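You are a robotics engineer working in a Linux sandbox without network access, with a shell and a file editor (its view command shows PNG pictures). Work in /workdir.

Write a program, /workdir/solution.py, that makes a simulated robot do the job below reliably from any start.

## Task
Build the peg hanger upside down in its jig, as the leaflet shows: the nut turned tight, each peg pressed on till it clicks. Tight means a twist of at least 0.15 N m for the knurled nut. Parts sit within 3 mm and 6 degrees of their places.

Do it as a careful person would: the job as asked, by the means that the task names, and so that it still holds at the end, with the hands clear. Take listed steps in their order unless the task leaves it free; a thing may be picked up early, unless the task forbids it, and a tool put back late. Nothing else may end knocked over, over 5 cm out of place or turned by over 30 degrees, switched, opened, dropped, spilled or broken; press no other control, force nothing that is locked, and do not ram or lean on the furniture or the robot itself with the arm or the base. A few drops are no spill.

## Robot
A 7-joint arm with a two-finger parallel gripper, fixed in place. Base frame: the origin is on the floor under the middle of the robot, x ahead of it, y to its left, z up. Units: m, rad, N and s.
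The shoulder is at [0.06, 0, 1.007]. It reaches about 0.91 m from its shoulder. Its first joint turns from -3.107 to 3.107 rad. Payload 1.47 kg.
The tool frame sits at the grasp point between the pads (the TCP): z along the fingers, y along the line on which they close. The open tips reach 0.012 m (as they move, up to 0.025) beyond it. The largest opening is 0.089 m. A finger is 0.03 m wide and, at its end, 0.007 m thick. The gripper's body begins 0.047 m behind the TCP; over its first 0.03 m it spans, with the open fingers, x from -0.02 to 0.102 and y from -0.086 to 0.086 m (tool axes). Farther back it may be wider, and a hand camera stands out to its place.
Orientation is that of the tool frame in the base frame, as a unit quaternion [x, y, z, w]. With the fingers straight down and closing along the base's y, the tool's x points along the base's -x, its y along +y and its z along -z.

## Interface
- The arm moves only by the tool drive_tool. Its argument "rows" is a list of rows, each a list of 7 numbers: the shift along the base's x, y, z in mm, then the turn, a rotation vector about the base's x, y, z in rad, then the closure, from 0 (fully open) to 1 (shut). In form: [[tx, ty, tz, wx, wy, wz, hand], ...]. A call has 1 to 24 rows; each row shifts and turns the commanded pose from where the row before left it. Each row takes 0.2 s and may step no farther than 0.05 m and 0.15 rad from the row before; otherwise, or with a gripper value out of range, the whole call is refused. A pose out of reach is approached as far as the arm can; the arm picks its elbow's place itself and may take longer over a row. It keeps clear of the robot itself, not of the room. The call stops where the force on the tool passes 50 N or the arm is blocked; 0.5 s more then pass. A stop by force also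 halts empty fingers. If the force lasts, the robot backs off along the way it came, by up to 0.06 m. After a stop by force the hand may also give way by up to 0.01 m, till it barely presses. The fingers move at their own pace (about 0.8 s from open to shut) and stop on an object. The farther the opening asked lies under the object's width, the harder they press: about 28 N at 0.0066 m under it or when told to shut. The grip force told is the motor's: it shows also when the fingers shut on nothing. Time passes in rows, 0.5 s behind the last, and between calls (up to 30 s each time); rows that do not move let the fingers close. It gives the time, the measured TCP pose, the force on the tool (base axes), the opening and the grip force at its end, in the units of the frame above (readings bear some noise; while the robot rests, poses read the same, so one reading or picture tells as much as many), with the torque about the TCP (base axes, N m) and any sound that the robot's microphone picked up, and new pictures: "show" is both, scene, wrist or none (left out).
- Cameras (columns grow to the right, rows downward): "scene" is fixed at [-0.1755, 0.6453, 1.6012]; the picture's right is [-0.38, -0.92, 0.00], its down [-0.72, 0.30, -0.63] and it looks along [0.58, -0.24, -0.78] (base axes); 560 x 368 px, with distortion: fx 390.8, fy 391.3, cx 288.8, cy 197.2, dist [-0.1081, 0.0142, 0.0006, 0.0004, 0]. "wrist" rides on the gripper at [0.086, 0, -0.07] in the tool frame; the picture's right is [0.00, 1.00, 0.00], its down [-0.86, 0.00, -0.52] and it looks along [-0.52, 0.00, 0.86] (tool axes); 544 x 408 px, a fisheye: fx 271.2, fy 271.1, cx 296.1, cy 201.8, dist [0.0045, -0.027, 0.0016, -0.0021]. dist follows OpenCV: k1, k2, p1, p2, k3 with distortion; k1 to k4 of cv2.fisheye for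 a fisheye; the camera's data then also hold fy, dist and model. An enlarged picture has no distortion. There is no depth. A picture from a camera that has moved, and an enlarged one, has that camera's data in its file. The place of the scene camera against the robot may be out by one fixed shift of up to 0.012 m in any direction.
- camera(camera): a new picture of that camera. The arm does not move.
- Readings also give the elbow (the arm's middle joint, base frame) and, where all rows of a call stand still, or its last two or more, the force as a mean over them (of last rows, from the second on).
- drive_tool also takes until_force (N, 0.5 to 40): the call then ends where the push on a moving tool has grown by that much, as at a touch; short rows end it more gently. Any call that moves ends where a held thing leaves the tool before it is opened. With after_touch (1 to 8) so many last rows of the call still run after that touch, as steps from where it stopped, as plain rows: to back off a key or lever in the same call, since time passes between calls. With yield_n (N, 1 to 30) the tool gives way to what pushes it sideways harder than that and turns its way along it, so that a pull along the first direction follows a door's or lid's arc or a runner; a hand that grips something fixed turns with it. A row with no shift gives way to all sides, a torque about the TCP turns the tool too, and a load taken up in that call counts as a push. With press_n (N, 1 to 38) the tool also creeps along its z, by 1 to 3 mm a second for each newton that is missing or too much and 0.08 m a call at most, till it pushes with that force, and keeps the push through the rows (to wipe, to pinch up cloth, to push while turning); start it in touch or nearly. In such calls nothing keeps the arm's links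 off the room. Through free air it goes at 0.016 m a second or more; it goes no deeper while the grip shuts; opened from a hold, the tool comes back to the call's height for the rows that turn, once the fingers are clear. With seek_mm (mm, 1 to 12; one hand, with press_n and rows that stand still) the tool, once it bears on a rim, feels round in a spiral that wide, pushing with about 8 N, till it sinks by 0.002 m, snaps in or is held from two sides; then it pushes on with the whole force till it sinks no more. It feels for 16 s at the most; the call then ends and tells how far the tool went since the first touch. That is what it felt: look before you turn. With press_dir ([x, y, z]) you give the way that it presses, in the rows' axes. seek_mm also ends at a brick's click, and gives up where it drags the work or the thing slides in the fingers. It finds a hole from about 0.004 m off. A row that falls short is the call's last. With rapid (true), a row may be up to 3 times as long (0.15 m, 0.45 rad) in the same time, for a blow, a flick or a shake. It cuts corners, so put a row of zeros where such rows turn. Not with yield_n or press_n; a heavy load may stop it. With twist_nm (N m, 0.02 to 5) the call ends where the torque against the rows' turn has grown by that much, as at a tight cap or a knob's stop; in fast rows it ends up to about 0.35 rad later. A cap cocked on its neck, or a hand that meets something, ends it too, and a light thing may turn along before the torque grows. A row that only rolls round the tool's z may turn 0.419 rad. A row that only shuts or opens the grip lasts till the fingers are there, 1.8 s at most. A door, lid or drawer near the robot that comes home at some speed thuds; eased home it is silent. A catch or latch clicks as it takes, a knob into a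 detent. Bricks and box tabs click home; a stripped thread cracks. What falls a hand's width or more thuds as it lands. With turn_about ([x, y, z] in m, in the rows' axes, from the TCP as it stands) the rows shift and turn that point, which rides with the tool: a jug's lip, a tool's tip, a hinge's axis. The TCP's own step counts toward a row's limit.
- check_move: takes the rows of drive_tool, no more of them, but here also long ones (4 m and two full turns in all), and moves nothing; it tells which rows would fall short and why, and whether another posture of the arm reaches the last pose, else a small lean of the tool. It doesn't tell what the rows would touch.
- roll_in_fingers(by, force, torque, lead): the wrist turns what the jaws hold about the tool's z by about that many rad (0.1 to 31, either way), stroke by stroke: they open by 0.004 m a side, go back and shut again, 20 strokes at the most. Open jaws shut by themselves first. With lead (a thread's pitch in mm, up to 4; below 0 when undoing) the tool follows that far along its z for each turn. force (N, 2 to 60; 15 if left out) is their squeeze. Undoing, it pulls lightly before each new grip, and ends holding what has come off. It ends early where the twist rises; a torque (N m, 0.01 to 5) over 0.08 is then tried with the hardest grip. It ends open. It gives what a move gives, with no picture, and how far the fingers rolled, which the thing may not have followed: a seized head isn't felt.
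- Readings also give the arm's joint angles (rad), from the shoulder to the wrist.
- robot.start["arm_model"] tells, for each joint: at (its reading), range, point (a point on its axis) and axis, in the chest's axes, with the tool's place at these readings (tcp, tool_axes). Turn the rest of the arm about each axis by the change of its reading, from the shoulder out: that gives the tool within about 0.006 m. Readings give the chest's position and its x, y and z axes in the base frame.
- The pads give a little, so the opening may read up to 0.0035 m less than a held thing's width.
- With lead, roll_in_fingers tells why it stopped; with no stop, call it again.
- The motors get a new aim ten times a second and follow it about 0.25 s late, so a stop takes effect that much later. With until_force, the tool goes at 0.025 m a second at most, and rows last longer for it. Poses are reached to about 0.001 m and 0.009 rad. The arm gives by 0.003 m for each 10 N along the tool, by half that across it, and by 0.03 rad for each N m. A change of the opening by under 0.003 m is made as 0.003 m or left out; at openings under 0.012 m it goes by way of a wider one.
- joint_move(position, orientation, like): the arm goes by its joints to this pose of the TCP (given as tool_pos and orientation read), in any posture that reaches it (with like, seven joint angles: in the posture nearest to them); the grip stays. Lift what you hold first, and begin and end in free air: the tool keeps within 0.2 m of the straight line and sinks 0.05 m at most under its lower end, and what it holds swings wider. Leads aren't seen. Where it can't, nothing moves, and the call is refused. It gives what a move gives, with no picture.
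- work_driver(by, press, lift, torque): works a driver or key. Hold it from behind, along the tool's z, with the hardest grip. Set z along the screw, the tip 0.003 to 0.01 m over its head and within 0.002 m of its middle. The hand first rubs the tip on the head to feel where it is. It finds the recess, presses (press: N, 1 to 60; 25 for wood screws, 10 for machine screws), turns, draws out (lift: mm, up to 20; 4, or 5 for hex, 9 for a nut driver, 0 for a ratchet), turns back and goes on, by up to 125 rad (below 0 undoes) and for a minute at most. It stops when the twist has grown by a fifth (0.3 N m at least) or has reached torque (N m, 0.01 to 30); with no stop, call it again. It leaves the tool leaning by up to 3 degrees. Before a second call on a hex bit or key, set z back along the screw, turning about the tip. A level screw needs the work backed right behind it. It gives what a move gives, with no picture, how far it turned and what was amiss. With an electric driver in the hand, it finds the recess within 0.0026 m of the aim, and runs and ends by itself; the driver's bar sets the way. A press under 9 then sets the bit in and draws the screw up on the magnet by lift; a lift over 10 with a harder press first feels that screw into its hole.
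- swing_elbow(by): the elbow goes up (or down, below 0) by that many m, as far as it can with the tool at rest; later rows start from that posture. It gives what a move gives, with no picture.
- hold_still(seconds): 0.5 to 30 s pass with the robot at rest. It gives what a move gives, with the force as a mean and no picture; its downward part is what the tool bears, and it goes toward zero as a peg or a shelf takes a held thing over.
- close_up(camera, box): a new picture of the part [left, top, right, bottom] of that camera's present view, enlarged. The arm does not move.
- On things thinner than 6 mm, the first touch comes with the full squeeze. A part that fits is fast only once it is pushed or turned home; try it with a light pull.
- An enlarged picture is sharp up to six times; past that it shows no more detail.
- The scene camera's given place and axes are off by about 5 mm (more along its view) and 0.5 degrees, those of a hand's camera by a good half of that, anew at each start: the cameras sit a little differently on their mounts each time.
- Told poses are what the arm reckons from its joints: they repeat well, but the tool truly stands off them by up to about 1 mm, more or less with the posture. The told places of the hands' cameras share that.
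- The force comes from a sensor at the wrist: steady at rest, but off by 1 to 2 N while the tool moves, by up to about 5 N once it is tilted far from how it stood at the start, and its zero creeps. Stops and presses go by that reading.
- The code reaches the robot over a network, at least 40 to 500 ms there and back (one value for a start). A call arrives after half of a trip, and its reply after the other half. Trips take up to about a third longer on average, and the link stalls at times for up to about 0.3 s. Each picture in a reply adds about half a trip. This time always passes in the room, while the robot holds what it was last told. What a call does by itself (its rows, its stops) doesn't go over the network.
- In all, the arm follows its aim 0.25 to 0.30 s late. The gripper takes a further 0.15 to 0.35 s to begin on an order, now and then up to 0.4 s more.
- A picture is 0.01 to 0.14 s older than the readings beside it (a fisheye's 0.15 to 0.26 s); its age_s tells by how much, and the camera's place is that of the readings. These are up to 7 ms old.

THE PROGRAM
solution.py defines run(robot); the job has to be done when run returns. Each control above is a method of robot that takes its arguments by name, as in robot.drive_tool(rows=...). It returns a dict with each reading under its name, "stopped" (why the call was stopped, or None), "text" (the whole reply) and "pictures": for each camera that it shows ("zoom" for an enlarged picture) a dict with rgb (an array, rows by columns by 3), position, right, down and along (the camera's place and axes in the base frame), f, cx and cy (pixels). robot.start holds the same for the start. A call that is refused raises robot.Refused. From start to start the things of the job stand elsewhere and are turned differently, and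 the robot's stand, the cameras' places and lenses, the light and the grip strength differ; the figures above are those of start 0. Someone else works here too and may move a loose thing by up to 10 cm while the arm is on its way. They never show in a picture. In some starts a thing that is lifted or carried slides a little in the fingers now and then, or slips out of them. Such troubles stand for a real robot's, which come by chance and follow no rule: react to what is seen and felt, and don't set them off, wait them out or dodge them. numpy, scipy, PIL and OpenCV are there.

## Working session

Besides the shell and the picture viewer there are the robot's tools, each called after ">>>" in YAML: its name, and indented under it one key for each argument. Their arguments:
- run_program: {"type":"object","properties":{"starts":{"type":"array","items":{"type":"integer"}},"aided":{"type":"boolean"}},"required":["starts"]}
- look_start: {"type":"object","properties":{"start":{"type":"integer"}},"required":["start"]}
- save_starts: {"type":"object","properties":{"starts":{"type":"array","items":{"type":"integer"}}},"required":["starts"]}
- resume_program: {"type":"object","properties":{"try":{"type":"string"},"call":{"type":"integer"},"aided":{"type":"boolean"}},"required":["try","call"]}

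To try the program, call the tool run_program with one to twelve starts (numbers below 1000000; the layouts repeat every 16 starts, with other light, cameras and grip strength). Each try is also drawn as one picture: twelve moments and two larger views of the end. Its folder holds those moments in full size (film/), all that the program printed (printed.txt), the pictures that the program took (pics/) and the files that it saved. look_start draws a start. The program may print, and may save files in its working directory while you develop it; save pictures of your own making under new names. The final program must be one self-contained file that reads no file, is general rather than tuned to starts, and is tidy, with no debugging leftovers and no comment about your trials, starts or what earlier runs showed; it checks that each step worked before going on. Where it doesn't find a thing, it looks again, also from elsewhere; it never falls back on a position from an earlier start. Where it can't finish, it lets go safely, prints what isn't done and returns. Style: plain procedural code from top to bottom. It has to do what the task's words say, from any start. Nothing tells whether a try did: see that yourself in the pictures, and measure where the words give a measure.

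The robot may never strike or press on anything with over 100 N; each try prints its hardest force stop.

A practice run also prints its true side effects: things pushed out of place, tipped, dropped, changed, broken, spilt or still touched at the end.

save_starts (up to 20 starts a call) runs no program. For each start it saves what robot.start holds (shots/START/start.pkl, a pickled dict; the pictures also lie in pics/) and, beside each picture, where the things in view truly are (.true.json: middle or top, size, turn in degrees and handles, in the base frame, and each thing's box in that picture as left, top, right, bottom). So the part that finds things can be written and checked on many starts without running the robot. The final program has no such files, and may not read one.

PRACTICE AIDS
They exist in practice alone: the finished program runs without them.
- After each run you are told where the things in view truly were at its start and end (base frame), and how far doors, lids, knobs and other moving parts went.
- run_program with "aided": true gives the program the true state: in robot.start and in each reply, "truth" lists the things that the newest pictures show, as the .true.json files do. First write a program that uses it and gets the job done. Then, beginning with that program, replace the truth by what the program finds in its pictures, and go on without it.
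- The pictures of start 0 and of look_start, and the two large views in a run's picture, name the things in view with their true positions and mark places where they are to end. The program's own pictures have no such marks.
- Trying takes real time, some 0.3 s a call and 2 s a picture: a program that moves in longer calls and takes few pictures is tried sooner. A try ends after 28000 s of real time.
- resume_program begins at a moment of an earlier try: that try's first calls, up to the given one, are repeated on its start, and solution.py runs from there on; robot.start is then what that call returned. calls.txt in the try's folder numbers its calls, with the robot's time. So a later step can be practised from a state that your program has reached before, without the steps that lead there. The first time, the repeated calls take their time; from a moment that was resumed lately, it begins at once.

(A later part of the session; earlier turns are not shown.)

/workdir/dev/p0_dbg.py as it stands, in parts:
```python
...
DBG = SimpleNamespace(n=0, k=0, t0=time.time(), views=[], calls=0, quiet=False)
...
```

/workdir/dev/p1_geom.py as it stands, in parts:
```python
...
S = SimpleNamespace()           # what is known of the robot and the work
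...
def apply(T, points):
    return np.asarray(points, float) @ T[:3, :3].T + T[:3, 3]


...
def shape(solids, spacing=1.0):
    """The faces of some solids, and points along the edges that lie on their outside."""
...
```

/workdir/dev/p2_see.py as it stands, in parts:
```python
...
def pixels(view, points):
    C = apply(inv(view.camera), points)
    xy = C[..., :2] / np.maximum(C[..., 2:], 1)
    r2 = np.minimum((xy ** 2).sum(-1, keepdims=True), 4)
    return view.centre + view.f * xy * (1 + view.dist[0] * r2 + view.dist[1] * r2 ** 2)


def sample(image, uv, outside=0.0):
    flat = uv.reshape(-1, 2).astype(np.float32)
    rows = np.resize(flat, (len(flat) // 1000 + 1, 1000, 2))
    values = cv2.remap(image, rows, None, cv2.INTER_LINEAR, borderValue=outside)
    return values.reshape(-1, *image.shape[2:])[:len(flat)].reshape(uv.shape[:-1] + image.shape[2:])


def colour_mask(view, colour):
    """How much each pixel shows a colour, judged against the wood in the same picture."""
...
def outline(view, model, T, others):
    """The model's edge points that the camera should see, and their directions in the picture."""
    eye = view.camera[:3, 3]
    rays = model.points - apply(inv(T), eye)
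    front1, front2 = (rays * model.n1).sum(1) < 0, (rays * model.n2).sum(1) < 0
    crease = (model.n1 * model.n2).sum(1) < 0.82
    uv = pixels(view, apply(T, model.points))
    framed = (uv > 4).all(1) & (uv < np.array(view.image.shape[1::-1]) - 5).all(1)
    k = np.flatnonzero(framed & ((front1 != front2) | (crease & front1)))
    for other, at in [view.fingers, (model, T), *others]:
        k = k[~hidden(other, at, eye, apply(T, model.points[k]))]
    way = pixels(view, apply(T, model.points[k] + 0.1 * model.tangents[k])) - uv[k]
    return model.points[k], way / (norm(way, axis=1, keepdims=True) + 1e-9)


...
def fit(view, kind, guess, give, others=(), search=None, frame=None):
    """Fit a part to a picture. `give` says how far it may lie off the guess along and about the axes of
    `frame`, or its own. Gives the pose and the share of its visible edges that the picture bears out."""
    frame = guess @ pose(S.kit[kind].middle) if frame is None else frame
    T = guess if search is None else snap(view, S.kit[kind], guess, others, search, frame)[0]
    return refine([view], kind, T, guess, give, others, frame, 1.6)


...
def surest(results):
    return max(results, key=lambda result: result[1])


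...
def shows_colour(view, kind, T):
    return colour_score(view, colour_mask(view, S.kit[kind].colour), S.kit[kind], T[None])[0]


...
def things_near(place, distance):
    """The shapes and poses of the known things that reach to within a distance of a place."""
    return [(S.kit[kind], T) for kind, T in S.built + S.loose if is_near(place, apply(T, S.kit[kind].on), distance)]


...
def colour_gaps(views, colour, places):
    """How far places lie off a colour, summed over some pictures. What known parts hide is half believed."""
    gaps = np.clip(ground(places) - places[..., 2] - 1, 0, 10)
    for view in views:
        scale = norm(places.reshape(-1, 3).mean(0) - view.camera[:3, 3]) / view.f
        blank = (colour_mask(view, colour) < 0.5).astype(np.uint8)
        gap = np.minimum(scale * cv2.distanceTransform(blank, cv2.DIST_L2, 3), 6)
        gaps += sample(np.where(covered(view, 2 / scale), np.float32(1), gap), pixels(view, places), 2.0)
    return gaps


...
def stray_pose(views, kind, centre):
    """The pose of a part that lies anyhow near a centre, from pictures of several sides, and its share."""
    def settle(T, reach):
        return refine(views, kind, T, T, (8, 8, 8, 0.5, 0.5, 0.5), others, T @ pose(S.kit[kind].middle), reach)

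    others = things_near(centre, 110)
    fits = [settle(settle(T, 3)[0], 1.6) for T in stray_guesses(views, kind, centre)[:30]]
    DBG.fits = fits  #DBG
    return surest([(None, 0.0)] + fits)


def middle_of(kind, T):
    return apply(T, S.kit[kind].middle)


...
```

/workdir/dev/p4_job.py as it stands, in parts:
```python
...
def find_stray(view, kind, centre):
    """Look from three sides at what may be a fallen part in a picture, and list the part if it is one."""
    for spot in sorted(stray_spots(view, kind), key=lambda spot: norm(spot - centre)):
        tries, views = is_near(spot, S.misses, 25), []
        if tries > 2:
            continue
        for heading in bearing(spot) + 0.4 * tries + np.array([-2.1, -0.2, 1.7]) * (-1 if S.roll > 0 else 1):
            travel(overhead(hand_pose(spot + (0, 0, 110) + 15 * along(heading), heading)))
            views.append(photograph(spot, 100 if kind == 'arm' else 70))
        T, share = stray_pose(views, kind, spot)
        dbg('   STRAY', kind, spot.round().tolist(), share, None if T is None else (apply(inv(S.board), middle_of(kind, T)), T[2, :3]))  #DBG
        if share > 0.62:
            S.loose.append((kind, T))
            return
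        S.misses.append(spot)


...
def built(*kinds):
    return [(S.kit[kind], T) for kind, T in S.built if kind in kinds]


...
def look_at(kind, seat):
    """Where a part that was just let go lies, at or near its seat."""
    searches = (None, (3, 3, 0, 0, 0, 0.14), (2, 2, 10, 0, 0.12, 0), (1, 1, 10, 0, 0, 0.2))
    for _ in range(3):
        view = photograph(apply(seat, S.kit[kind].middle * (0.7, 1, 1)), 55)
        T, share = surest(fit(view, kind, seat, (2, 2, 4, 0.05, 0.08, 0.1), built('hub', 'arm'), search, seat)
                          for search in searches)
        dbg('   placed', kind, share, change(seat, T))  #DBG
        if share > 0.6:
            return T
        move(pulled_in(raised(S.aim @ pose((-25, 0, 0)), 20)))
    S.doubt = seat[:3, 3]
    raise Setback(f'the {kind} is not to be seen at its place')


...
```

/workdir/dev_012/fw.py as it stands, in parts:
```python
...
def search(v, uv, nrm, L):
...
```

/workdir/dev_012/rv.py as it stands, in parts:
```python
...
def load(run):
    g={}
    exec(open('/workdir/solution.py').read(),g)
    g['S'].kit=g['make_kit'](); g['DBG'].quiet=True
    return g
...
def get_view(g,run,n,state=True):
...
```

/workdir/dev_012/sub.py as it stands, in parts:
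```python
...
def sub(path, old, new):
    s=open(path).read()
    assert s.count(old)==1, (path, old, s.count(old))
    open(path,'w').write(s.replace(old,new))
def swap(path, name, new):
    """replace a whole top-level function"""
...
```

```bash
cd /workdir; cat dev/t_stray.py dev/sub.py dev/build.sh dev/lg.sh dev/rv.py; ls; ls runs 2>/dev/null | head -50; grep -H STRAY */*/log.txt 2>/dev/null | head -80
```

```text
import sys; sys.path.insert(0,'/workdir/dev')
from rv import *
g=load(0); S=g['S']; g['DBG'].quiet=True
globals().update({k:v for k,v in g.items() if k not in globals()})
import re
ims=[]
for arg in sys.argv[1:]:
    run,n=arg.split(':'); n=int(n)
    line=[l for l in open(f'/workdir/runs/{run}/log.txt') if f'|v{n}]' in l and 'STRAY' in l][0]
    kind,spot,old=re.search(r'STRAY (\w+) (\[.*?\]) (\S+)',line).groups(); spot=np.array(eval(spot))
    V=[get_view(g,run,k) for k in (n-2,n-1,n)]
    if not any(k=='ring' for k,_ in S.built): S.built.append(('ring',S.hook))
    t=time.time(); T,share=stray_pose(V,kind,spot)
    if T is None: print(arg,'none'); continue
    print(arg,kind,'was',old,'share',round(share,2),'at',apply(inv(S.board),middle_of(kind,T)).round(1),'up',T[2,:3].round(2),'t',round(time.time()-t,1),'fits',sorted([round(float(f[1]),2) for f in DBG.fits])[::-1][:8])
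    for v in V:
        p,_=outline(v,S.kit[kind],T,things_near(spot,110)); uv=pixels(v,apply(T,p))
        q,_=outline(v,S.kit['ring'],S.hook,()); uq=pixels(v,apply(S.hook,q))
        ims.append(draw(v.raw,[(uv,[1]*len(p)),(uq,[0]*len(q))],1))
sheet(ims,6,'/workdir/pics/a.png',330)
p1,p2,p3,p4=[f'/workdir/dev/{n}.py' for n in ('p1_geom','p2_see','p3_move','p4_job')]
def sub(path, old, new):
    s=open(path).read()
    assert s.count(old)==1, (path, old, s.count(old))
    open(path,'w').write(s.replace(old,new))
def swap(path, name, new):
    """replace a whole top-level function"""
    import re
    s=open(path).read()
    m=re.search(r'^def '+name+r'\(.*?(?=^\S|\Z)(?<=\n)', s.replace('\ndef '+name+'(', '\ndef '+name+'(',1), re.S|re.M)
    i=s.index('def '+name+'(') if s.startswith('def '+name+'(') else s.index('\ndef '+name+'(')+1
    j=re.search(r'\n\n\n(?=\S)|\Z', s[i:]).start()+i
    tail=s[j:] if s[j:] else '\n'
    open(path,'w').write(s[:i]+new.strip('\n')+tail)
#!/bin/bash
# build.sh [final]
cd /workdir
if [ "$1" = final ]; then cat dev/p1_geom.py dev/p2_see.py dev/p3_move.py dev/p4_job.py | grep -v '#DBG' > solution.py
else cat dev/p1_geom.py dev/p0_dbg.py dev/p2_see.py dev/p3_move.py dev/p4_job.py > solution.py; fi
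python3 -m py_compile solution.py && wc -l solution.py
#!/bin/bash
grep -v 'cand \|^time_s\|^tool_pos\|^orientation\|^ft_force\|^mean force\|^torque\|^grip_width\|^grasp_force\|^joint\|^elbow\|^chest\|^stopped in row' /workdir/runs/$1/log.txt | sed 's/stopped in row \([0-9]*\): the force on the tool changed.*/TOUCH/; s/  */ /g' | cut -c1-${2:-200}
"""helpers to reload a run's views offline"""
import sys,glob,pickle,json,time
import numpy as np, cv2
from PIL import Image
def load(run):
    g={}
    exec(open('/workdir/solution.py').read(),g)
    g['S'].kit=g['make_kit'](); g['DBG'].quiet=True
    return g
def zooms(run): return sorted(glob.glob(f'/workdir/runs/{run}/pics/*_zoom.png'),key=lambda f:int(f.split('/')[-1].split('_')[0]))
def fits(run):
    out=[]
    try:
        with open(f'/workdir/runs/{run}/dbg/fits.pkl','rb') as f:
            while True: out.append(pickle.load(f))
    except (EOFError,FileNotFoundError): pass
    return out
def get_view(g,run,n,state=True):
    m=pickle.load(open(f'/workdir/runs/{run}/dbg/v{n:03d}.pkl','rb'))
    rgb=np.array(Image.open(zooms(run)[n-1]).convert('RGB'))
    C=m['camera']
    v=g['view_of'](dict(rgb=rgb,f=m['f'],cx=m['centre'][0],cy=m['centre'][1],right=C[:3,0],down=C[:3,1],along=C[:3,2],position=C[:3,3]/1000))
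    v.tool,v.told=m['tool'],m['told']; v.raw=rgb
    v.fingers=(g['shape'](g['finger_solids'](m['opening']),50),v.tool)
    if state:
        vars(g['S']).update(m['state'])
    return v
def draw(rgb,items,scale=1):
    im=cv2.resize(rgb,None,fx=scale,fy=scale,interpolation=cv2.INTER_CUBIC)
    for uv,ok in items:
        for (u,v),o in zip(uv,ok):
            x,y=int(round((u+.5)*scale-.5)),int(round((v+.5)*scale-.5))
            if 0<=x<im.shape[1] and 0<=y<im.shape[0]: im[y:y+1+(scale>1),x:x+1+(scale>1)]=(0,255,0) if o else (255,0,0)
    return im
def sheet(ims,cols,out,size=None):
    h=max(i.shape[0] for i in ims); w=max(i.shape[1] for i in ims)
    W=np.zeros((h*((len(ims)+cols-1)//cols),w*cols,3),np.uint8)
    for k,i in enumerate(ims): W[k//cols*h:k//cols*h+i.shape[0],k%cols*w:k%cols*w+i.shape[1]]=i
    if size: W=cv2.resize(W,None,fx=size/w,fy=size/w,interpolation=cv2.INTER_AREA)
    Image.fromarray(W).save(out)
if __name__=='__main__':
    # rv.py run cols mode n1 n2 ...   (mode: f = with fits, p = plain; cN = call number)
    run,cols,mode=sys.argv[1],int(sys.argv[2]),sys.argv[3]
    F=fits(run); Z=zooms(run); ims=[]
    for a in sys.argv[4:]:
        n=int(a) if int(a)>0 else len(Z)+1+int(a)
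        rgb=np.array(Image.open(Z[n-1]).convert('RGB'))
        im=draw(rgb,[(f['uv'],f['ok']) for f in F if f['n']==n] if mode[0]=='f' else [],2 if '2' in mode else 1)
        im=np.ascontiguousarray(im)
        cv2.putText(im,f"{n} {Z[n-1].split('/')[-1]} "+' '.join(f"{f['kind']}{f['share']:.2f}" for f in F if f['n']==n)[:60],(3,12),0,.42,(255,255,0))
        ims.append(im)
    sheet(ims,cols,'/workdir/pics/a.png',400 if 's' in mode else None)
__pycache__
dev
dev_009
dev_010
dev_011
dev_012
pics
runs
shots
solution.py
start0
002_start1
003_start5
004_start5
005_start5
006_start5
007_start5
007_start6
008_start0
008_start5
008_start6
009_start0
009_start3
009_start5
009_start6
010_start17
010_start18
010_start19
010_start20
010_start23
010_start24
010_start25
010_start26
010_start27
010_start28
010_start29
010_start30
011_start32
011_start33
011_start34
011_start35
011_start36
011_start37
011_start39
011_start41
011_start42
011_start44
011_start45
011_start46
012_start52
012_start53
012_start54
012_start55
012_start56
012_start57
012_start58
012_start59
012_start60
012_start61
012_start62
012_start63
runs/013_start100/log.txt:[ 170.2|v22]    STRAY arm [199.0, 516.0, 786.0] 0.86 (array([-232.83,  -74.98,    7.91]), array([0.01, 1.  , 0.01]))
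runs/013_start100/log.txt:[ 199.3|v27]    STRAY arm [225.0, 517.0, 786.0] 0.92 (array([-232.8 ,  -74.93,    8.04]), array([0.01, 1.  , 0.01]))
runs/013_start100/log.txt:[ 227.3|v32]    STRAY arm [201.0, 516.0, 786.0] 0.89 (array([-232.54,  -74.98,    8.11]), array([0.01, 1.  , 0.  ]))
runs/013_start100/log.txt:[ 277.0|v40]    STRAY arm [179.0, 524.0, 786.0] 0.33 (array([-280.4 , -225.3 ,   21.23]), array([ 0.14, -0.99,  0.05]))
runs/013_start100/log.txt:[ 348.6|v48]    STRAY peg [587.0, 238.0, 786.0] 0.67 (array([219.52, -43.05,   9.5 ]), array([ 1.  , -0.  , -0.09]))
runs/013_start100/log.txt:[ 399.6|v53]    STRAY peg [211.0, 594.0, 786.0] 0.84 (array([-290.27,  -39.05,    9.62]), array([ 1.  , -0.  , -0.08]))
runs/013_start100/log.txt:[ 449.6|v58]    STRAY peg [188.0, 573.0, 786.0] 0.82 (array([-291.07,  -70.19,    9.49]), array([ 1.  , -0.  , -0.08]))
runs/013_start100/log.txt:[ 499.8|v63]    STRAY peg [189.0, 572.0, 786.0] 0.81 (array([-290.26,  -69.71,    9.45]), array([ 1.  ,  0.  , -0.09]))
runs/013_start100/log.txt:[ 555.0|v68]    STRAY peg [189.0, 573.0, 786.0] 0.84 (array([-291.42,  -70.12,    9.5 ]), array([-1.  ,  0.  , -0.09]))
runs/013_start100/log.txt:[ 608.4|v73]    STRAY peg [190.0, 571.0, 786.0] 0.83 (array([-289.56,  -69.94,    9.51]), array([-1.  ,  0.  , -0.09]))
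runs/013_start100/log.txt:[ 665.0|v78]    STRAY peg [189.0, 572.0, 786.0] 0.74 (array([-289.96,  -69.9 ,    9.93]), array([-1.  , -0.01, -0.09]))
runs/013_start100/log.txt:[ 720.7|v83]    STRAY peg [189.0, 573.0, 786.0] 0.82 (array([-290.73,  -69.66,    9.5 ]), array([-1.  ,  0.  , -0.09]))
runs/013_start100/log.txt:[ 776.0|v88]    STRAY peg [189.0, 572.0, 786.0] 0.79 (array([-289.77,  -69.84,    9.5 ]), array([ 1.  , -0.  , -0.08]))
runs/013_start101/log.txt:[ 166.1|v22]    STRAY arm [417.0, 216.0, 785.0] 0.89 (array([-195.17,  -21.1 ,   20.05]), array([-0.17, -0.98, -0.  ]))
runs/013_start101/log.txt:[ 194.0|v27]    STRAY arm [417.0, 215.0, 785.0] 0.85 (array([-194.98,  -21.51,   19.93]), array([-0.17, -0.99, -0.01]))
runs/013_start101/log.txt:[ 222.1|v32]    STRAY arm [417.0, 216.0, 785.0] 0.83 (array([-194.99,  -21.41,   20.29]), array([-0.17, -0.99,  0.01]))
runs/013_start101/log.txt:[ 269.3|v40]    STRAY arm [363.0, 189.0, 785.0] 0.87 (array([-153.48,  -98.61,    8.32]), array([0.01, 1.  , 0.01]))
runs/013_start101/log.txt:[ 294.6|v45]    STRAY arm [617.0, 71.0, 785.0] 0.24 (array([-17.66, 238.  ,  34.02]), array([0.69, 0.71, 0.12]))
runs/013_start101/log.txt:[ 310.2|v48]    STRAY arm [361.0, 188.0, 785.0] 0.9 (array([-153.49,  -98.51,    8.75]), array([0.01, 1.  , 0.02]))
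runs/013_start101/log.txt:[ 338.8|v53]    STRAY arm [620.0, 69.0, 785.0] 0.19 (array([-35.28, 227.38,  65.58]), array([-0.1 , -0.98, -0.16]))
runs/013_start101/log.txt:[ 354.4|v56]    STRAY arm [361.0, 188.0, 785.0] 0.8 (array([-153.58,  -98.46,    8.12]), array([ 0.01,  1.  , -0.01]))
runs/013_start101/log.txt:[ 472.4|v69]    STRAY peg [396.0, -50.0, 785.0] 0.0 None
runs/013_start102/log.txt:[ 165.1|v22]    STRAY arm [452.0, 213.0, 785.0] 0.93 (array([-178.06,   -7.19,   11.17]), array([-0., -1., -0.]))
runs/013_start102/log.txt:[ 192.1|v27]    STRAY arm [451.0, 212.0, 785.0] 0.89 (array([-178.05,   -7.11,   11.32]), array([ 0.  , -1.  , -0.01]))
runs/013_start102/log.txt:[ 218.3|v32]    STRAY arm [451.0, 212.0, 785.0] 0.83 (array([-178.21,   -6.8 ,   10.87]), array([-0.01, -1.  , -0.01]))
runs/013_start102/log.txt:[ 266.6|v40]    STRAY arm [451.0, 212.0, 785.0] 0.89 (array([-178.22,   -7.13,   10.84]), array([-0.  , -1.  , -0.01]))
runs/013_start102/log.txt:[ 292.2|v45]    STRAY arm [451.0, 212.0, 785.0] 0.83 (array([-178.25,   -6.94,   10.27]), array([-0.01, -1.  , -0.02]))
runs/013_start102/log.txt:[ 403.7|v58]    STRAY peg [530.0, -161.0, 785.0] 0.83 (array([182.22,  68.29,   8.79]), array([ 1.  , -0.01, -0.09]))
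runs/013_start103/log.txt:[ 177.7|v24]    STRAY arm [215.0, 534.0, 786.0] 0.78 (array([-200.19,   26.79,   11.24]), array([-0.  , -1.  , -0.01]))
runs/013_start103/log.txt:[ 206.2|v29]    STRAY arm [214.0, 533.0, 786.0] 0.88 (array([-199.67,   26.92,   11.62]), array([-0.  , -1.  , -0.01]))
runs/013_start103/log.txt:[ 244.0|v36]    STRAY arm [420.0, 524.0, 786.0] 0.3 (array([-63.68, 212.23,  36.41]), array([0.33, 0.92, 0.2 ]))
runs/013_start103/log.txt:[ 259.3|v39]    STRAY arm [205.0, 530.0, 786.0] 0.93 (array([-199.64,   26.94,   11.54]), array([-0.  , -1.  , -0.02]))
runs/013_start103/log.txt:[ 308.2|v47]    STRAY arm [214.0, 532.0, 786.0] 0.92 (array([-199.78,   26.89,   11.56]), array([-0.  , -1.  , -0.01]))
runs/013_start103/log.txt:[ 345.1|v54]    STRAY arm [419.0, 525.0, 786.0] 0.22 (array([-32.25, 225.57,  25.21]), array([-0.08, -0.84,  0.54]))
runs/013_start103/log.txt:[ 360.4|v57]    STRAY arm [205.0, 531.0, 786.0] 0.92 (array([-199.64,   26.94,   11.2 ]), array([-0.  , -1.  , -0.02]))
runs/013_start103/log.txt:[ 424.8|v65]    STRAY peg [516.0, 238.0, 786.0] 0.65 (array([219.34,   8.6 ,   6.51]), array([ 0.01,  1.  , -0.02]))
runs/013_start103/log.txt:[ 571.3|v75]    STRAY peg [354.0, 272.0, 786.0] 0.79 (array([103.18, -63.91,  97.31]), array([ 0., -0.,  1.]))
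runs/013_start104/log.txt:[ 166.3|v22]    STRAY arm [250.0, 136.0, 785.0] 0.35 (array([-110.64, -259.78,   50.62]), array([ 0.24,  0.92, -0.31]))
runs/013_start104/log.txt:[ 181.6|v25]    STRAY arm [479.0, 297.0, 785.0] 0.92 (array([-261.17,    1.3 ,   21.25]), array([-0.04,  0.99, -0.09]))
runs/013_start104/log.txt:[ 211.4|v30]    STRAY arm [461.0, 273.0, 785.0] 0.91 (array([-260.98,    1.43,   21.08]), array([-0.04,  0.99, -0.1 ]))
runs/013_start104/log.txt:[ 252.5|v37]    STRAY arm [453.0, 265.0, 785.0] 0.85 (array([-261.07,    1.63,   21.34]), array([-0.04,  1.  , -0.09]))
runs/013_start104/log.txt:[ 299.7|v45]    STRAY arm [461.0, 274.0, 785.0] 0.91 (array([-261.21,    1.46,   21.08]), array([-0.04,  0.99, -0.1 ]))
runs/013_start104/log.txt:[ 327.7|v50]    STRAY arm [461.0, 274.0, 785.0] 0.86 (array([-261.05,    1.31,   21.2 ]), array([-0.04,  1.  , -0.09]))
runs/013_start104/log.txt:[ 519.6|v68]    STRAY peg [397.0, 261.0, 785.0] 0.64 (array([-230.81,  -60.23,    8.38]), array([-0.02, -1.  , -0.01]))
runs/013_start105/log.txt:[ 173.9|v24]    STRAY arm [481.0, 482.0, 786.0] 0.25 (array([-15.  , 236.2 ,  40.99]), array([-0.01,  0.99,  0.15]))
runs/013_start105/log.txt:[ 188.9|v27]    STRAY arm [229.0, 573.0, 786.0] 0.86 (array([-289.15,   45.53,   15.17]), array([-0.04, -1.  ,  0.08]))
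runs/013_start105/log.txt:[ 212.9|v32]    STRAY arm [131.0, 292.0, 786.0] 0.2 (array([-151.53, -254.8 ,   50.22]), array([-0.36,  0.9 ,  0.25]))
runs/013_start105/log.txt:[ 227.9|v35]    STRAY arm [239.0, 577.0, 786.0] 0.83 (array([-289.36,   45.36,   14.91]), array([-0.04, -1.  ,  0.09]))
runs/013_start105/log.txt:[ 253.6|v40]    STRAY arm [130.0, 293.0, 786.0] 0.23 (array([-129.12, -261.63,   35.25]), array([-0.27, -0.94, -0.19]))
runs/013_start105/log.txt:[ 268.3|v43]    STRAY arm [239.0, 577.0, 786.0] 0.84 (array([-289.59,   45.37,   14.66]), array([-0.04, -1.  ,  0.09]))
runs/013_start105/log.txt:[ 314.5|v51]    STRAY arm [127.0, 295.0, 786.0] 0.27 (array([-152.86, -260.16,   53.68]), array([ 0.15,  0.94, -0.31]))
runs/013_start105/log.txt:[ 329.0|v54]    STRAY arm [239.0, 578.0, 786.0] 0.87 (array([-289.42,   45.46,   15.01]), array([-0.04, -1.  ,  0.09]))
runs/013_start105/log.txt:[ 354.0|v59]    STRAY arm [129.0, 293.0, 786.0] 0.29 (array([-159.23, -266.74,   52.41]), array([ 0.24,  0.94, -0.25]))
runs/013_start105/log.txt:[ 369.1|v62]    STRAY arm [238.0, 578.0, 786.0] 0.87 (array([-289.59,   45.24,   14.81]), array([-0.04, -1.  ,  0.09]))
runs/014_start100/log.txt:[ 158.1|v22]    STRAY arm [305.0, 530.0, 786.0] 0.39 (array([-170.7 ,  -22.02,   11.23]), array([ 0.01, -0.96, -0.28]))
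runs/014_start100/log.txt:[ 172.1|v25]    STRAY arm [167.0, 512.0, 786.0] 0.11 (array([-287.37, -232.77,   15.15]), array([ 0.32, -0.09,  0.94]))
runs/014_start100/log.txt:[ 185.7|v28]    STRAY arm [128.0, 552.0, 786.0] 0.33 (array([-314.88, -227.87,   20.78]), array([ 0.17, -0.99, -0.03]))
runs/014_start100/log.txt:[ 244.2|v36]    STRAY arm [302.0, 529.0, 786.0] 0.85 (array([-172.27,  -11.07,   11.23]), array([-0., -1.,  0.]))
runs/014_start100/log.txt:[ 271.1|v41]    STRAY arm [304.0, 529.0, 786.0] 0.81 (array([-172.24,  -10.9 ,   11.63]), array([-0.01, -1.  ,  0.  ]))
runs/014_start100/log.txt:[ 297.7|v46]    STRAY arm [305.0, 529.0, 786.0] 0.8 (array([-172.3 ,  -11.06,   11.17]), array([-0.01, -1.  ,  0.01]))
runs/014_start100/log.txt:[ 362.8|v54]    STRAY peg [628.0, 274.0, 786.0] 0.81 (array([217.58,  28.21,   9.17]), array([ 1.  , -0.01, -0.09]))
runs/014_start100/log.txt:[ 497.7|v64]    STRAY peg [501.0, 240.0, 786.0] 0.74 (array([157.61, -88.6 ,   8.81]), array([ 1.  , -0.  , -0.09]))
runs/014_start101/log.txt:[ 166.3|v22]    STRAY arm [450.0, 214.0, 786.0] 0.73 (array([-179.61,   -5.49,   13.82]), array([-0.01, -1.  , -0.01]))
runs/014_start101/log.txt:[ 202.2|v27]    STRAY arm [448.0, 214.0, 786.0] 0.61 (array([-179.12,   -5.9 ,   11.7 ]), array([-0.  , -1.  , -0.01]))
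runs/014_start101/log.txt:[ 216.5|v30]    STRAY arm [327.0, 288.0, 786.0] 0.33 (array([-253.09, -223.  ,   37.44]), array([ 0.55, -0.83, -0.01]))
runs/014_start101/log.txt:[ 230.5|v33]    STRAY arm [326.0, 343.0, 786.0] 0.42 (array([-308.14, -216.03,    2.12]), array([-0.09, -0.75, -0.65]))
runs/014_start101/log.txt:[ 292.3|v41]    STRAY arm [431.0, 199.0, 786.0] 0.59 (array([-179.64,   -6.07,   11.28]), array([-0.  , -1.  , -0.01]))
runs/014_start101/log.txt:[ 305.9|v44]    STRAY arm [324.0, 280.0, 786.0] 0.26 (array([-237.26, -228.27,   19.3 ]), array([ 0.25, -0.96, -0.07]))
runs/014_start101/log.txt:[ 371.5|v52]    STRAY peg [439.0, -217.0, 786.0] 0.43 (array([230.46, -34.9 ,   5.52]), array([-0.  ,  1.  , -0.01]))
runs/014_start101/log.txt:[ 445.0|v60]    STRAY peg [438.0, -143.0, 786.0] 0.37 (array([162.93, -28.56,   7.91]), array([-0.55,  0.83, -0.03]))
runs/014_start101/log.txt:[ 458.4|v63]    STRAY peg [437.0, -209.0, 786.0] 0.51 (array([230.44, -34.7 ,   4.6 ]), array([-0.01,  1.  , -0.01]))
runs/014_start102/log.txt:[ 154.2|v22]    STRAY arm [498.0, 258.0, 785.0] 0.85 (array([-230.88,   33.62,    8.83]), array([0.01, 1.  , 0.02]))
runs/014_start102/log.txt:[ 184.9|v27]    STRAY arm [499.0, 259.0, 785.0] 0.8 (array([-230.99,   34.14,    9.46]), array([0.01, 1.  , 0.01]))
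runs/014_start102/log.txt:[ 234.1|v35]    STRAY arm [499.0, 260.0, 785.0] 0.76 (array([-231.03,   33.9 ,    9.27]), array([ 0.01,  1.  , -0.  ]))
runs/014_start102/log.txt:[ 364.6|v50]    STRAY peg [497.0, -2.0, 785.0] 0.0 None
runs/014_start104/log.txt:[ 159.4|v22]    STRAY arm [455.0, 257.0, 786.0] 0.87 (array([-222.84,  -13.78,    8.19]), array([0.01, 1.  , 0.01]))
runs/014_start104/log.txt:[ 193.5|v27]    STRAY arm [453.0, 258.0, 786.0] 0.88 (array([-222.74,  -13.19,    8.57]), array([0.01, 1.  , 0.  ]))
runs/014_start104/log.txt:[ 244.5|v35]    STRAY arm [453.0, 257.0, 786.0] 0.88 (array([-222.7 ,  -12.96,    8.1 ]), array([0.01, 1.  , 0.01]))
runs/014_start104/log.txt:[ 368.3|v48]    STRAY peg [409.0, -58.0, 786.0] 0.77 (array([108.51, -48.18,  97.69]), array([ 0.01, -0.  ,  1.  ]))
runs/014_start106/log.txt:[ 227.3|v28]    STRAY arm [208.0, 583.0, 786.0] 0.65 (array([-225.22,   -4.08,    1.79]), array([ 0.06,  0.37, -0.93]))
```

```bash
cd /workdir; cat > dev/t_stray2.py <<'EOF'
import sys; sys.path.insert(0,'/workdir/dev')
from rv import *
g=load(0); S=g['S']; g['DBG'].quiet=True
globals().update({k:v for k,v in g.items() if k not in globals()})
import re
for arg in sys.argv[1:]:
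    run,n=arg.split(':'); n=int(n)
    line=[l for l in open(f'/workdir/runs/{run}/log.txt') if f'|v{n}]' in l and 'STRAY' in l][0]
    kind,spot,old=re.search(r'STRAY (\w+) (\[.*?\]) (\S+)',line).groups(); spot=np.array(eval(spot))
    V=[get_view(g,run,k) for k in (n-2,n-1,n)]
    if not any(k=='ring' for k,_ in S.built): S.built.append(('ring',S.hook))
    t=time.time(); T,share=stray_pose(V,kind,spot)
    if T is None: print(arg,'none'); continue
    oth=things_near(spot,110)
    R=[fit(v,kind,T,(1,1,1,.01,.01,.01),oth) for v in V]
    print(arg,kind,'was',old,'share',round(share,2),'at',apply(inv(S.board),middle_of(kind,T)).round(1),'up',T[2,:3].round(2),'per view',[round(float(r[1]),2) for r in R],'col',[round(float(shows_colour(v,kind,T)),2) for v in V],'mv',[norm(middle_of(kind,r[0])-middle_of(kind,T)).round(1) for r in R],flush=True)
EOF
nproc
L=$(grep -H STRAY runs/014*/log.txt | sed -E 's#runs/([^/]*)/log.txt:\[.*\|v([0-9]+)\].*#\1:\2#')
echo $L | xargs -n 6 -P 6 python3 dev/t_stray2.py | sort
```

```text
2
014_start100:22 arm was 0.39 share 0.95 at [-172.2  -10.9   11. ] up [-0.01 -1.    0.01] per view [0.96, 0.95, 1.0] col [0.17, 0.16, 0.12] mv [np.float64(0.6), np.float64(0.4), np.float64(0.7)]
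014_start100:25 arm was 0.11 share 0.21 at [-266.1 -234.9    6. ] up [0.19 0.76 0.62] per view [0.06, 0.36, 0.2] col [0.01, -0.03, -0.0] mv [np.float64(0.2), np.float64(0.1), np.float64(0.0)]
014_start100:28 arm was 0.33 share 0.34 at [-316.3 -227.6   12.2] up [-0.53 -0.85 -0.03] per view [0.78, 0.18, 0.06] col [-0.22, 0.0, -0.09] mv [np.float64(0.1), np.float64(0.1), np.float64(0.2)]
014_start100:36 arm was 0.85 share 0.97 at [-172.3  -11.1   11.3] up [-0.01 -1.    0.  ] per view [0.96, 0.96, 0.99] col [0.18, 0.13, 0.09] mv [np.float64(0.5), np.float64(0.3), np.float64(0.9)]
014_start100:41 arm was 0.81 share 0.91 at [-172.2  -10.9   11.6] up [-0.01 -1.    0.  ] per view [0.98, 0.95, 0.81] col [0.14, -0.07, -0.07] mv [np.float64(0.4), np.float64(0.4), np.float64(0.2)]
014_start100:46 arm was 0.8 share 0.94 at [-172.3  -11.1   11.2] up [-0.01 -1.    0.01] per view [0.94, 0.9, 1.0] col [0.1, -0.04, -0.09] mv [np.float64(0.5), np.float64(0.6), np.float64(0.3)]
014_start100:54 peg was 0.81 share 0.8 at [217.6  28.2   9.2] up [ 1.   -0.01 -0.09] per view [0.76, 0.8, 0.98] col [1.0, 1.0, 1.0] mv [np.float64(0.5), np.float64(0.6), np.float64(0.6)]
014_start100:64 peg was 0.74 share 0.77 at [157.6 -88.6   8.8] up [ 1.    0.   -0.09] per view [0.75, 0.83, 0.73] col [1.0, 1.0, 0.94] mv [np.float64(0.3), np.float64(0.6), np.float64(0.8)]
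014_start101:22 arm was 0.73 share 0.73 at [-179.6   -5.5   13.8] up [-0.01 -1.   -0.01] per view [0.94, 0.97, 0.37] col [0.17, 0.16, 0.18] mv [np.float64(1.0), np.float64(0.6), np.float64(0.5)]
014_start101:27 arm was 0.61 share 0.6 at [-179.1   -5.9   11.7] up [-0.   -1.   -0.01] per view [0.78, 0.96, 0.77] col [-0.43, 0.2, 0.17] mv [np.float64(0.6), np.float64(0.6), np.float64(1.1)]
014_start101:30 arm was 0.33 share 0.36 at [-251.6 -222.9   28.2] up [-0.63  0.77 -0.01] per view [0.02, 0.31, 0.74] col [0.01, 0.01, 0.0] mv [np.float64(0.3), np.float64(0.1), np.float64(0.6)]
014_start101:33 arm was 0.42 share 0.39 at [-306.  -217.    23.6] up [-0.08 -0.77 -0.63] per view [0.29, 0.27, 0.46] col [0.41, 0.0, 0.04] mv [np.float64(0.3), np.float64(0.2), np.float64(0.3)]
014_start101:41 arm was 0.59 share 0.58 at [-179.7   -6.    11.1] up [-0.   -1.   -0.03] per view [0.89, 0.93, 0.83] col [-0.49, 0.14, 0.06] mv [np.float64(1.2), np.float64(0.8), np.float64(0.8)]
014_start101:44 arm was 0.26 share 0.29 at [-254.7 -213.2   20. ] up [-0.16 -0.93 -0.33] per view [0.03, 0.47, 0.39] col [-0.0, 0.01, 0.09] mv [np.float64(0.1), np.float64(0.2), np.float64(0.2)]
014_start101:52 peg was 0.43 share 0.51 at [230.2 -35.1   5.7] up [-0.01  1.   -0.01] per view [0.77, 0.8, 0.75] col [0.97, 0.94, 0.88] mv [np.float64(0.3), np.float64(1.0), np.float64(1.4)]
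014_start101:60 peg was 0.37 share 0.41 at [162.9 -29.2   6.6] up [ 0.02  1.   -0.02] per view [0.78, 0.76, 0.67] col [0.94, 0.94, 0.88] mv [np.float64(1.1), np.float64(0.6), np.float64(0.7)]
014_start101:63 peg was 0.51 share 0.56 at [230.4 -34.7   4.6] up [-0.01  1.   -0.01] per view [0.8, 0.82, 0.78] col [0.96, 0.88, 1.0] mv [np.float64(1.1), np.float64(1.3), np.float64(0.3)]
014_start102:22 arm was 0.85 share 0.89 at [-230.8   33.7    8.5] up [0.01 1.   0.  ] per view [0.89, 0.95, 0.89] col [-0.02, 0.14, 0.14] mv [np.float64(0.3), np.float64(0.2), np.float64(0.7)]
014_start102:27 arm was 0.8 share 0.87 at [-231.    34.2    9.4] up [0.01 1.   0.01] per view [0.87, 0.86, 0.93] col [0.09, 0.18, 0.14] mv [np.float64(0.1), np.float64(0.3), np.float64(0.3)]
014_start102:35 arm was 0.76 share 0.81 at [-231.1   34.     9.2] up [ 0.01  1.   -0.  ] per view [0.86, 0.88, 0.91] col [0.06, 0.18, 0.14] mv [np.float64(0.5), np.float64(0.6), np.float64(0.3)]
014_start102:50 none
014_start104:22 arm was 0.87 share 0.88 at [-222.8  -13.8    8.2] up [0.01 1.   0.01] per view [0.86, 0.97, 0.85] col [-0.13, 0.16, 0.14] mv [np.float64(0.4), np.float64(0.6), np.float64(0.3)]
014_start104:27 arm was 0.88 share 0.89 at [-222.7  -13.2    8.6] up [0.01 1.   0.  ] per view [0.91, 0.89, 0.94] col [-0.05, 0.18, 0.14] mv [np.float64(0.4), np.float64(0.5), np.float64(0.3)]
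014_start104:35 arm was 0.88 share 0.89 at [-222.7  -13.     8.1] up [0.01 1.   0.01] per view [0.89, 0.89, 0.92] col [-0.04, 0.18, 0.14] mv [np.float64(0.5), np.float64(0.7), np.float64(0.4)]
014_start104:48 none
014_start106:28 arm was 0.65 share 0.66 at [-225.2   -4.1    1.8] up [ 0.06  0.37 -0.93] per view [0.97, 0.91, 0.92] col [0.51, 0.72, 0.95] mv [np.float64(0.6), np.float64(0.8), np.float64(1.8)]
014_start106:33 arm was 0.78 share 0.77 at [-225.6   -3.9    2.3] up [ 0.05  0.37 -0.93] per view [0.98, 0.96, 0.89] col [0.5, 0.87, 0.93] mv [np.float64(0.9), np.float64(0.6), np.float64(1.2)]
014_start106:41 arm was 0.28 share 0.3 at [-270.  -233.6   19.7] up [-0.61  0.78 -0.16] per view [0.41, 0.45, 0.03] col [-0.24, 0.03, 0.0] mv [np.float64(0.2), np.float64(0.1), np.float64(0.2)]
014_start106:44 arm was 0.22 share 0.29 at [-320.3 -230.9    7.5] up [-0.43 -0.65 -0.63] per view [0.03, 0.63, 0.21] col [0.01, 0.03, 0.17] mv [np.float64(0.2), np.float64(0.0), np.float64(0.1)]
014_start106:52 peg was 0.29 share 0.29 at [238.7 -61.8  29.8] up [0.64 0.07 0.77] per view [0.27, 0.32, 0.36] col [1.0, 0.75, 0.8] mv [np.float64(0.1), np.float64(0.3), np.float64(0.1)]
014_start106:55 peg was 0.35 share 0.29 at [232.8 -56.9  24.3] up [ 0.76  0.29 -0.58] per view [0.27, 0.35, 0.28] col [0.75, 0.72, 0.82] mv [np.float64(0.1), np.float64(0.1), np.float64(0.1)]
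014_start106:58 peg was 0.26 share 0.28 at [235.5 -60.2  26.8] up [0.78 0.26 0.56] per view [0.22, 0.33, 0.32] col [0.9, 0.75, 0.9] mv [np.float64(0.2), np.float64(0.2), np.float64(0.2)]
014_start106:66 peg was 0.46 share 0.45 at [196.9 -32.    5.6] up [ 0.05  1.   -0.01] per view [0.5, 0.68, 0.75] col [0.88, 1.0, 0.94] mv [np.float64(0.5), np.float64(0.5), np.float64(0.5)]
014_start106:69 peg was 0.52 share 0.44 at [243.1 -67.6   8.7] up [ 0.99 -0.   -0.1 ] per view [0.73, 0.72, 0.46] col [0.88, 0.88, 0.88] mv [np.float64(0.3), np.float64(0.7), np.float64(1.2)]
014_start107:27 arm was 0.94 share 0.94 at [-96.6  86.9  62.6] up [ 0.04 -1.   -0.03] per view [0.96, 0.93, 0.93] col [0.46, 0.05, 0.13] mv [np.float64(0.6), np.float64(0.3), np.float64(0.1)]
```

```bash
cd /workdir; python3 - <<'EOF'
import sys; sys.path.insert(0,'dev')
from sub import *
swap(p2,'covered','''
def covered(view, margin, colour=None):
    """The pixels within `margin` of the fingers or of the known things, all or those of one colour."""
    things = [(S.kit[kind], T) for kind, T in S.built + S.loose if colour in (None, S.kit[kind].colour)]
    cover = np.zeros(view.image.shape[:2], np.uint8)
    for model, T in [view.fingers] + things:
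        for quad in pixels(view, apply(T, model.quads)):
            cv2.fillConvexPoly(cover, quad.round().astype(np.int32), 1)
    return cv2.distanceTransform(1 - cover, cv2.DIST_L2, 3) <= margin
''')
sub(p2,'''    eye = view.camera[:3, 3]
    scale = (eye[2] - S.board[2, 3]) / view.f
    mask = (colour_mask(view, S.kit[kind].colour) > 0.5) & ~covered(view, 5 / scale)
''','''    eye, colour = view.camera[:3, 3], S.kit[kind].colour
    scale = (eye[2] - S.board[2, 3]) / view.f
    mask = (colour_mask(view, colour) > 0.5) & ~covered(view, 5 / scale, colour)
''')
sub(p2,'''        gaps += sample(np.where(covered(view, 2 / scale), np.float32(1), gap), pixels(view, places), 2.0)
''','''        gap[covered(view, 2 / scale) & (gap > 1) | covered(view, 2 / scale, colour)] = 1
        gaps += sample(gap, pixels(view, places), 2.0)
''')
sub(p2,'''    DBG.fits = fits  #DBG
    return surest([(None, 0.0)] + fits)
''','''    DBG.fits = fits  #DBG
    best = [T for T, _ in sorted(fits, key=lambda result: -result[1])[:4]]
    shares = [np.mean([fit(view, kind, T, (1, 1, 1, 0.01, 0.01, 0.01), others)[1] for view in views]) for T in best]
    return surest([(None, 0.0), *zip(best, shares)])
''')
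sub(p4,"        if share > 0.62:\n            S.loose.append","        if share > 0.6:\n            S.loose.append")
EOF
dev/build.sh; sed -i 's/,.per view.*flush=True)/,round(time.time()-t,1),flush=True)/' dev/t_stray2.py
L="014_start104:48 014_start102:50 013_start103:75 013_start101:69 014_start106:52 014_start106:55 014_start106:66 014_start106:69 014_start101:60 014_start101:27 014_start107:27 014_start100:28 014_start101:33 014_start106:28"
echo $L | xargs -n 7 -P 2 python3 dev/t_stray2.py | sort
```

```text
1506 solution.py
013_start101:69 none
013_start103:75 peg was 0.79 share 0.86 at [103.2 -63.9  97.3] up [ 0. -0.  1.] 10.5
014_start100:28 arm was 0.33 share 0.35 at [-315.2 -227.3   11.8] up [-0.5  -0.86 -0.07] 3.8
014_start101:27 arm was 0.61 share 0.85 at [-179.2   -5.9   11.7] up [-0.   -1.   -0.02] 6.3
014_start101:33 arm was 0.42 share 0.38 at [-307.6 -214.9   24.3] up [-0.03 -0.82 -0.57] 4.2
014_start101:60 peg was 0.37 share 0.74 at [162.9 -29.3   6.5] up [ 0.02 -1.   -0.01] 6.7
014_start102:50 none
014_start104:48 peg was 0.77 share 0.83 at [108.5 -48.1  97.9] up [-0.01  0.    1.  ] 13.2
014_start106:28 arm was 0.65 share 0.94 at [-225.2   -4.1    1.8] up [ 0.06  0.37 -0.93] 5.2
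014_start106:52 peg was 0.29 share 0.31 at [238.7 -61.8  29.8] up [0.64 0.07 0.77] 7.3
014_start106:55 peg was 0.35 share 0.3 at [232.3 -57.9  24.2] up [ 0.43  0.69 -0.59] 5.1
014_start106:66 peg was 0.46 share 0.64 at [196.9 -32.    5.6] up [ 0.05  1.   -0.01] 5.5
014_start106:69 peg was 0.52 share 0.64 at [243.1 -67.6   8.7] up [ 0.99 -0.   -0.1 ] 5.8
014_start107:27 arm was 0.94 share 0.94 at [-96.6  86.9  62.6] up [ 0.04 -1.   -0.03] 12.1
```

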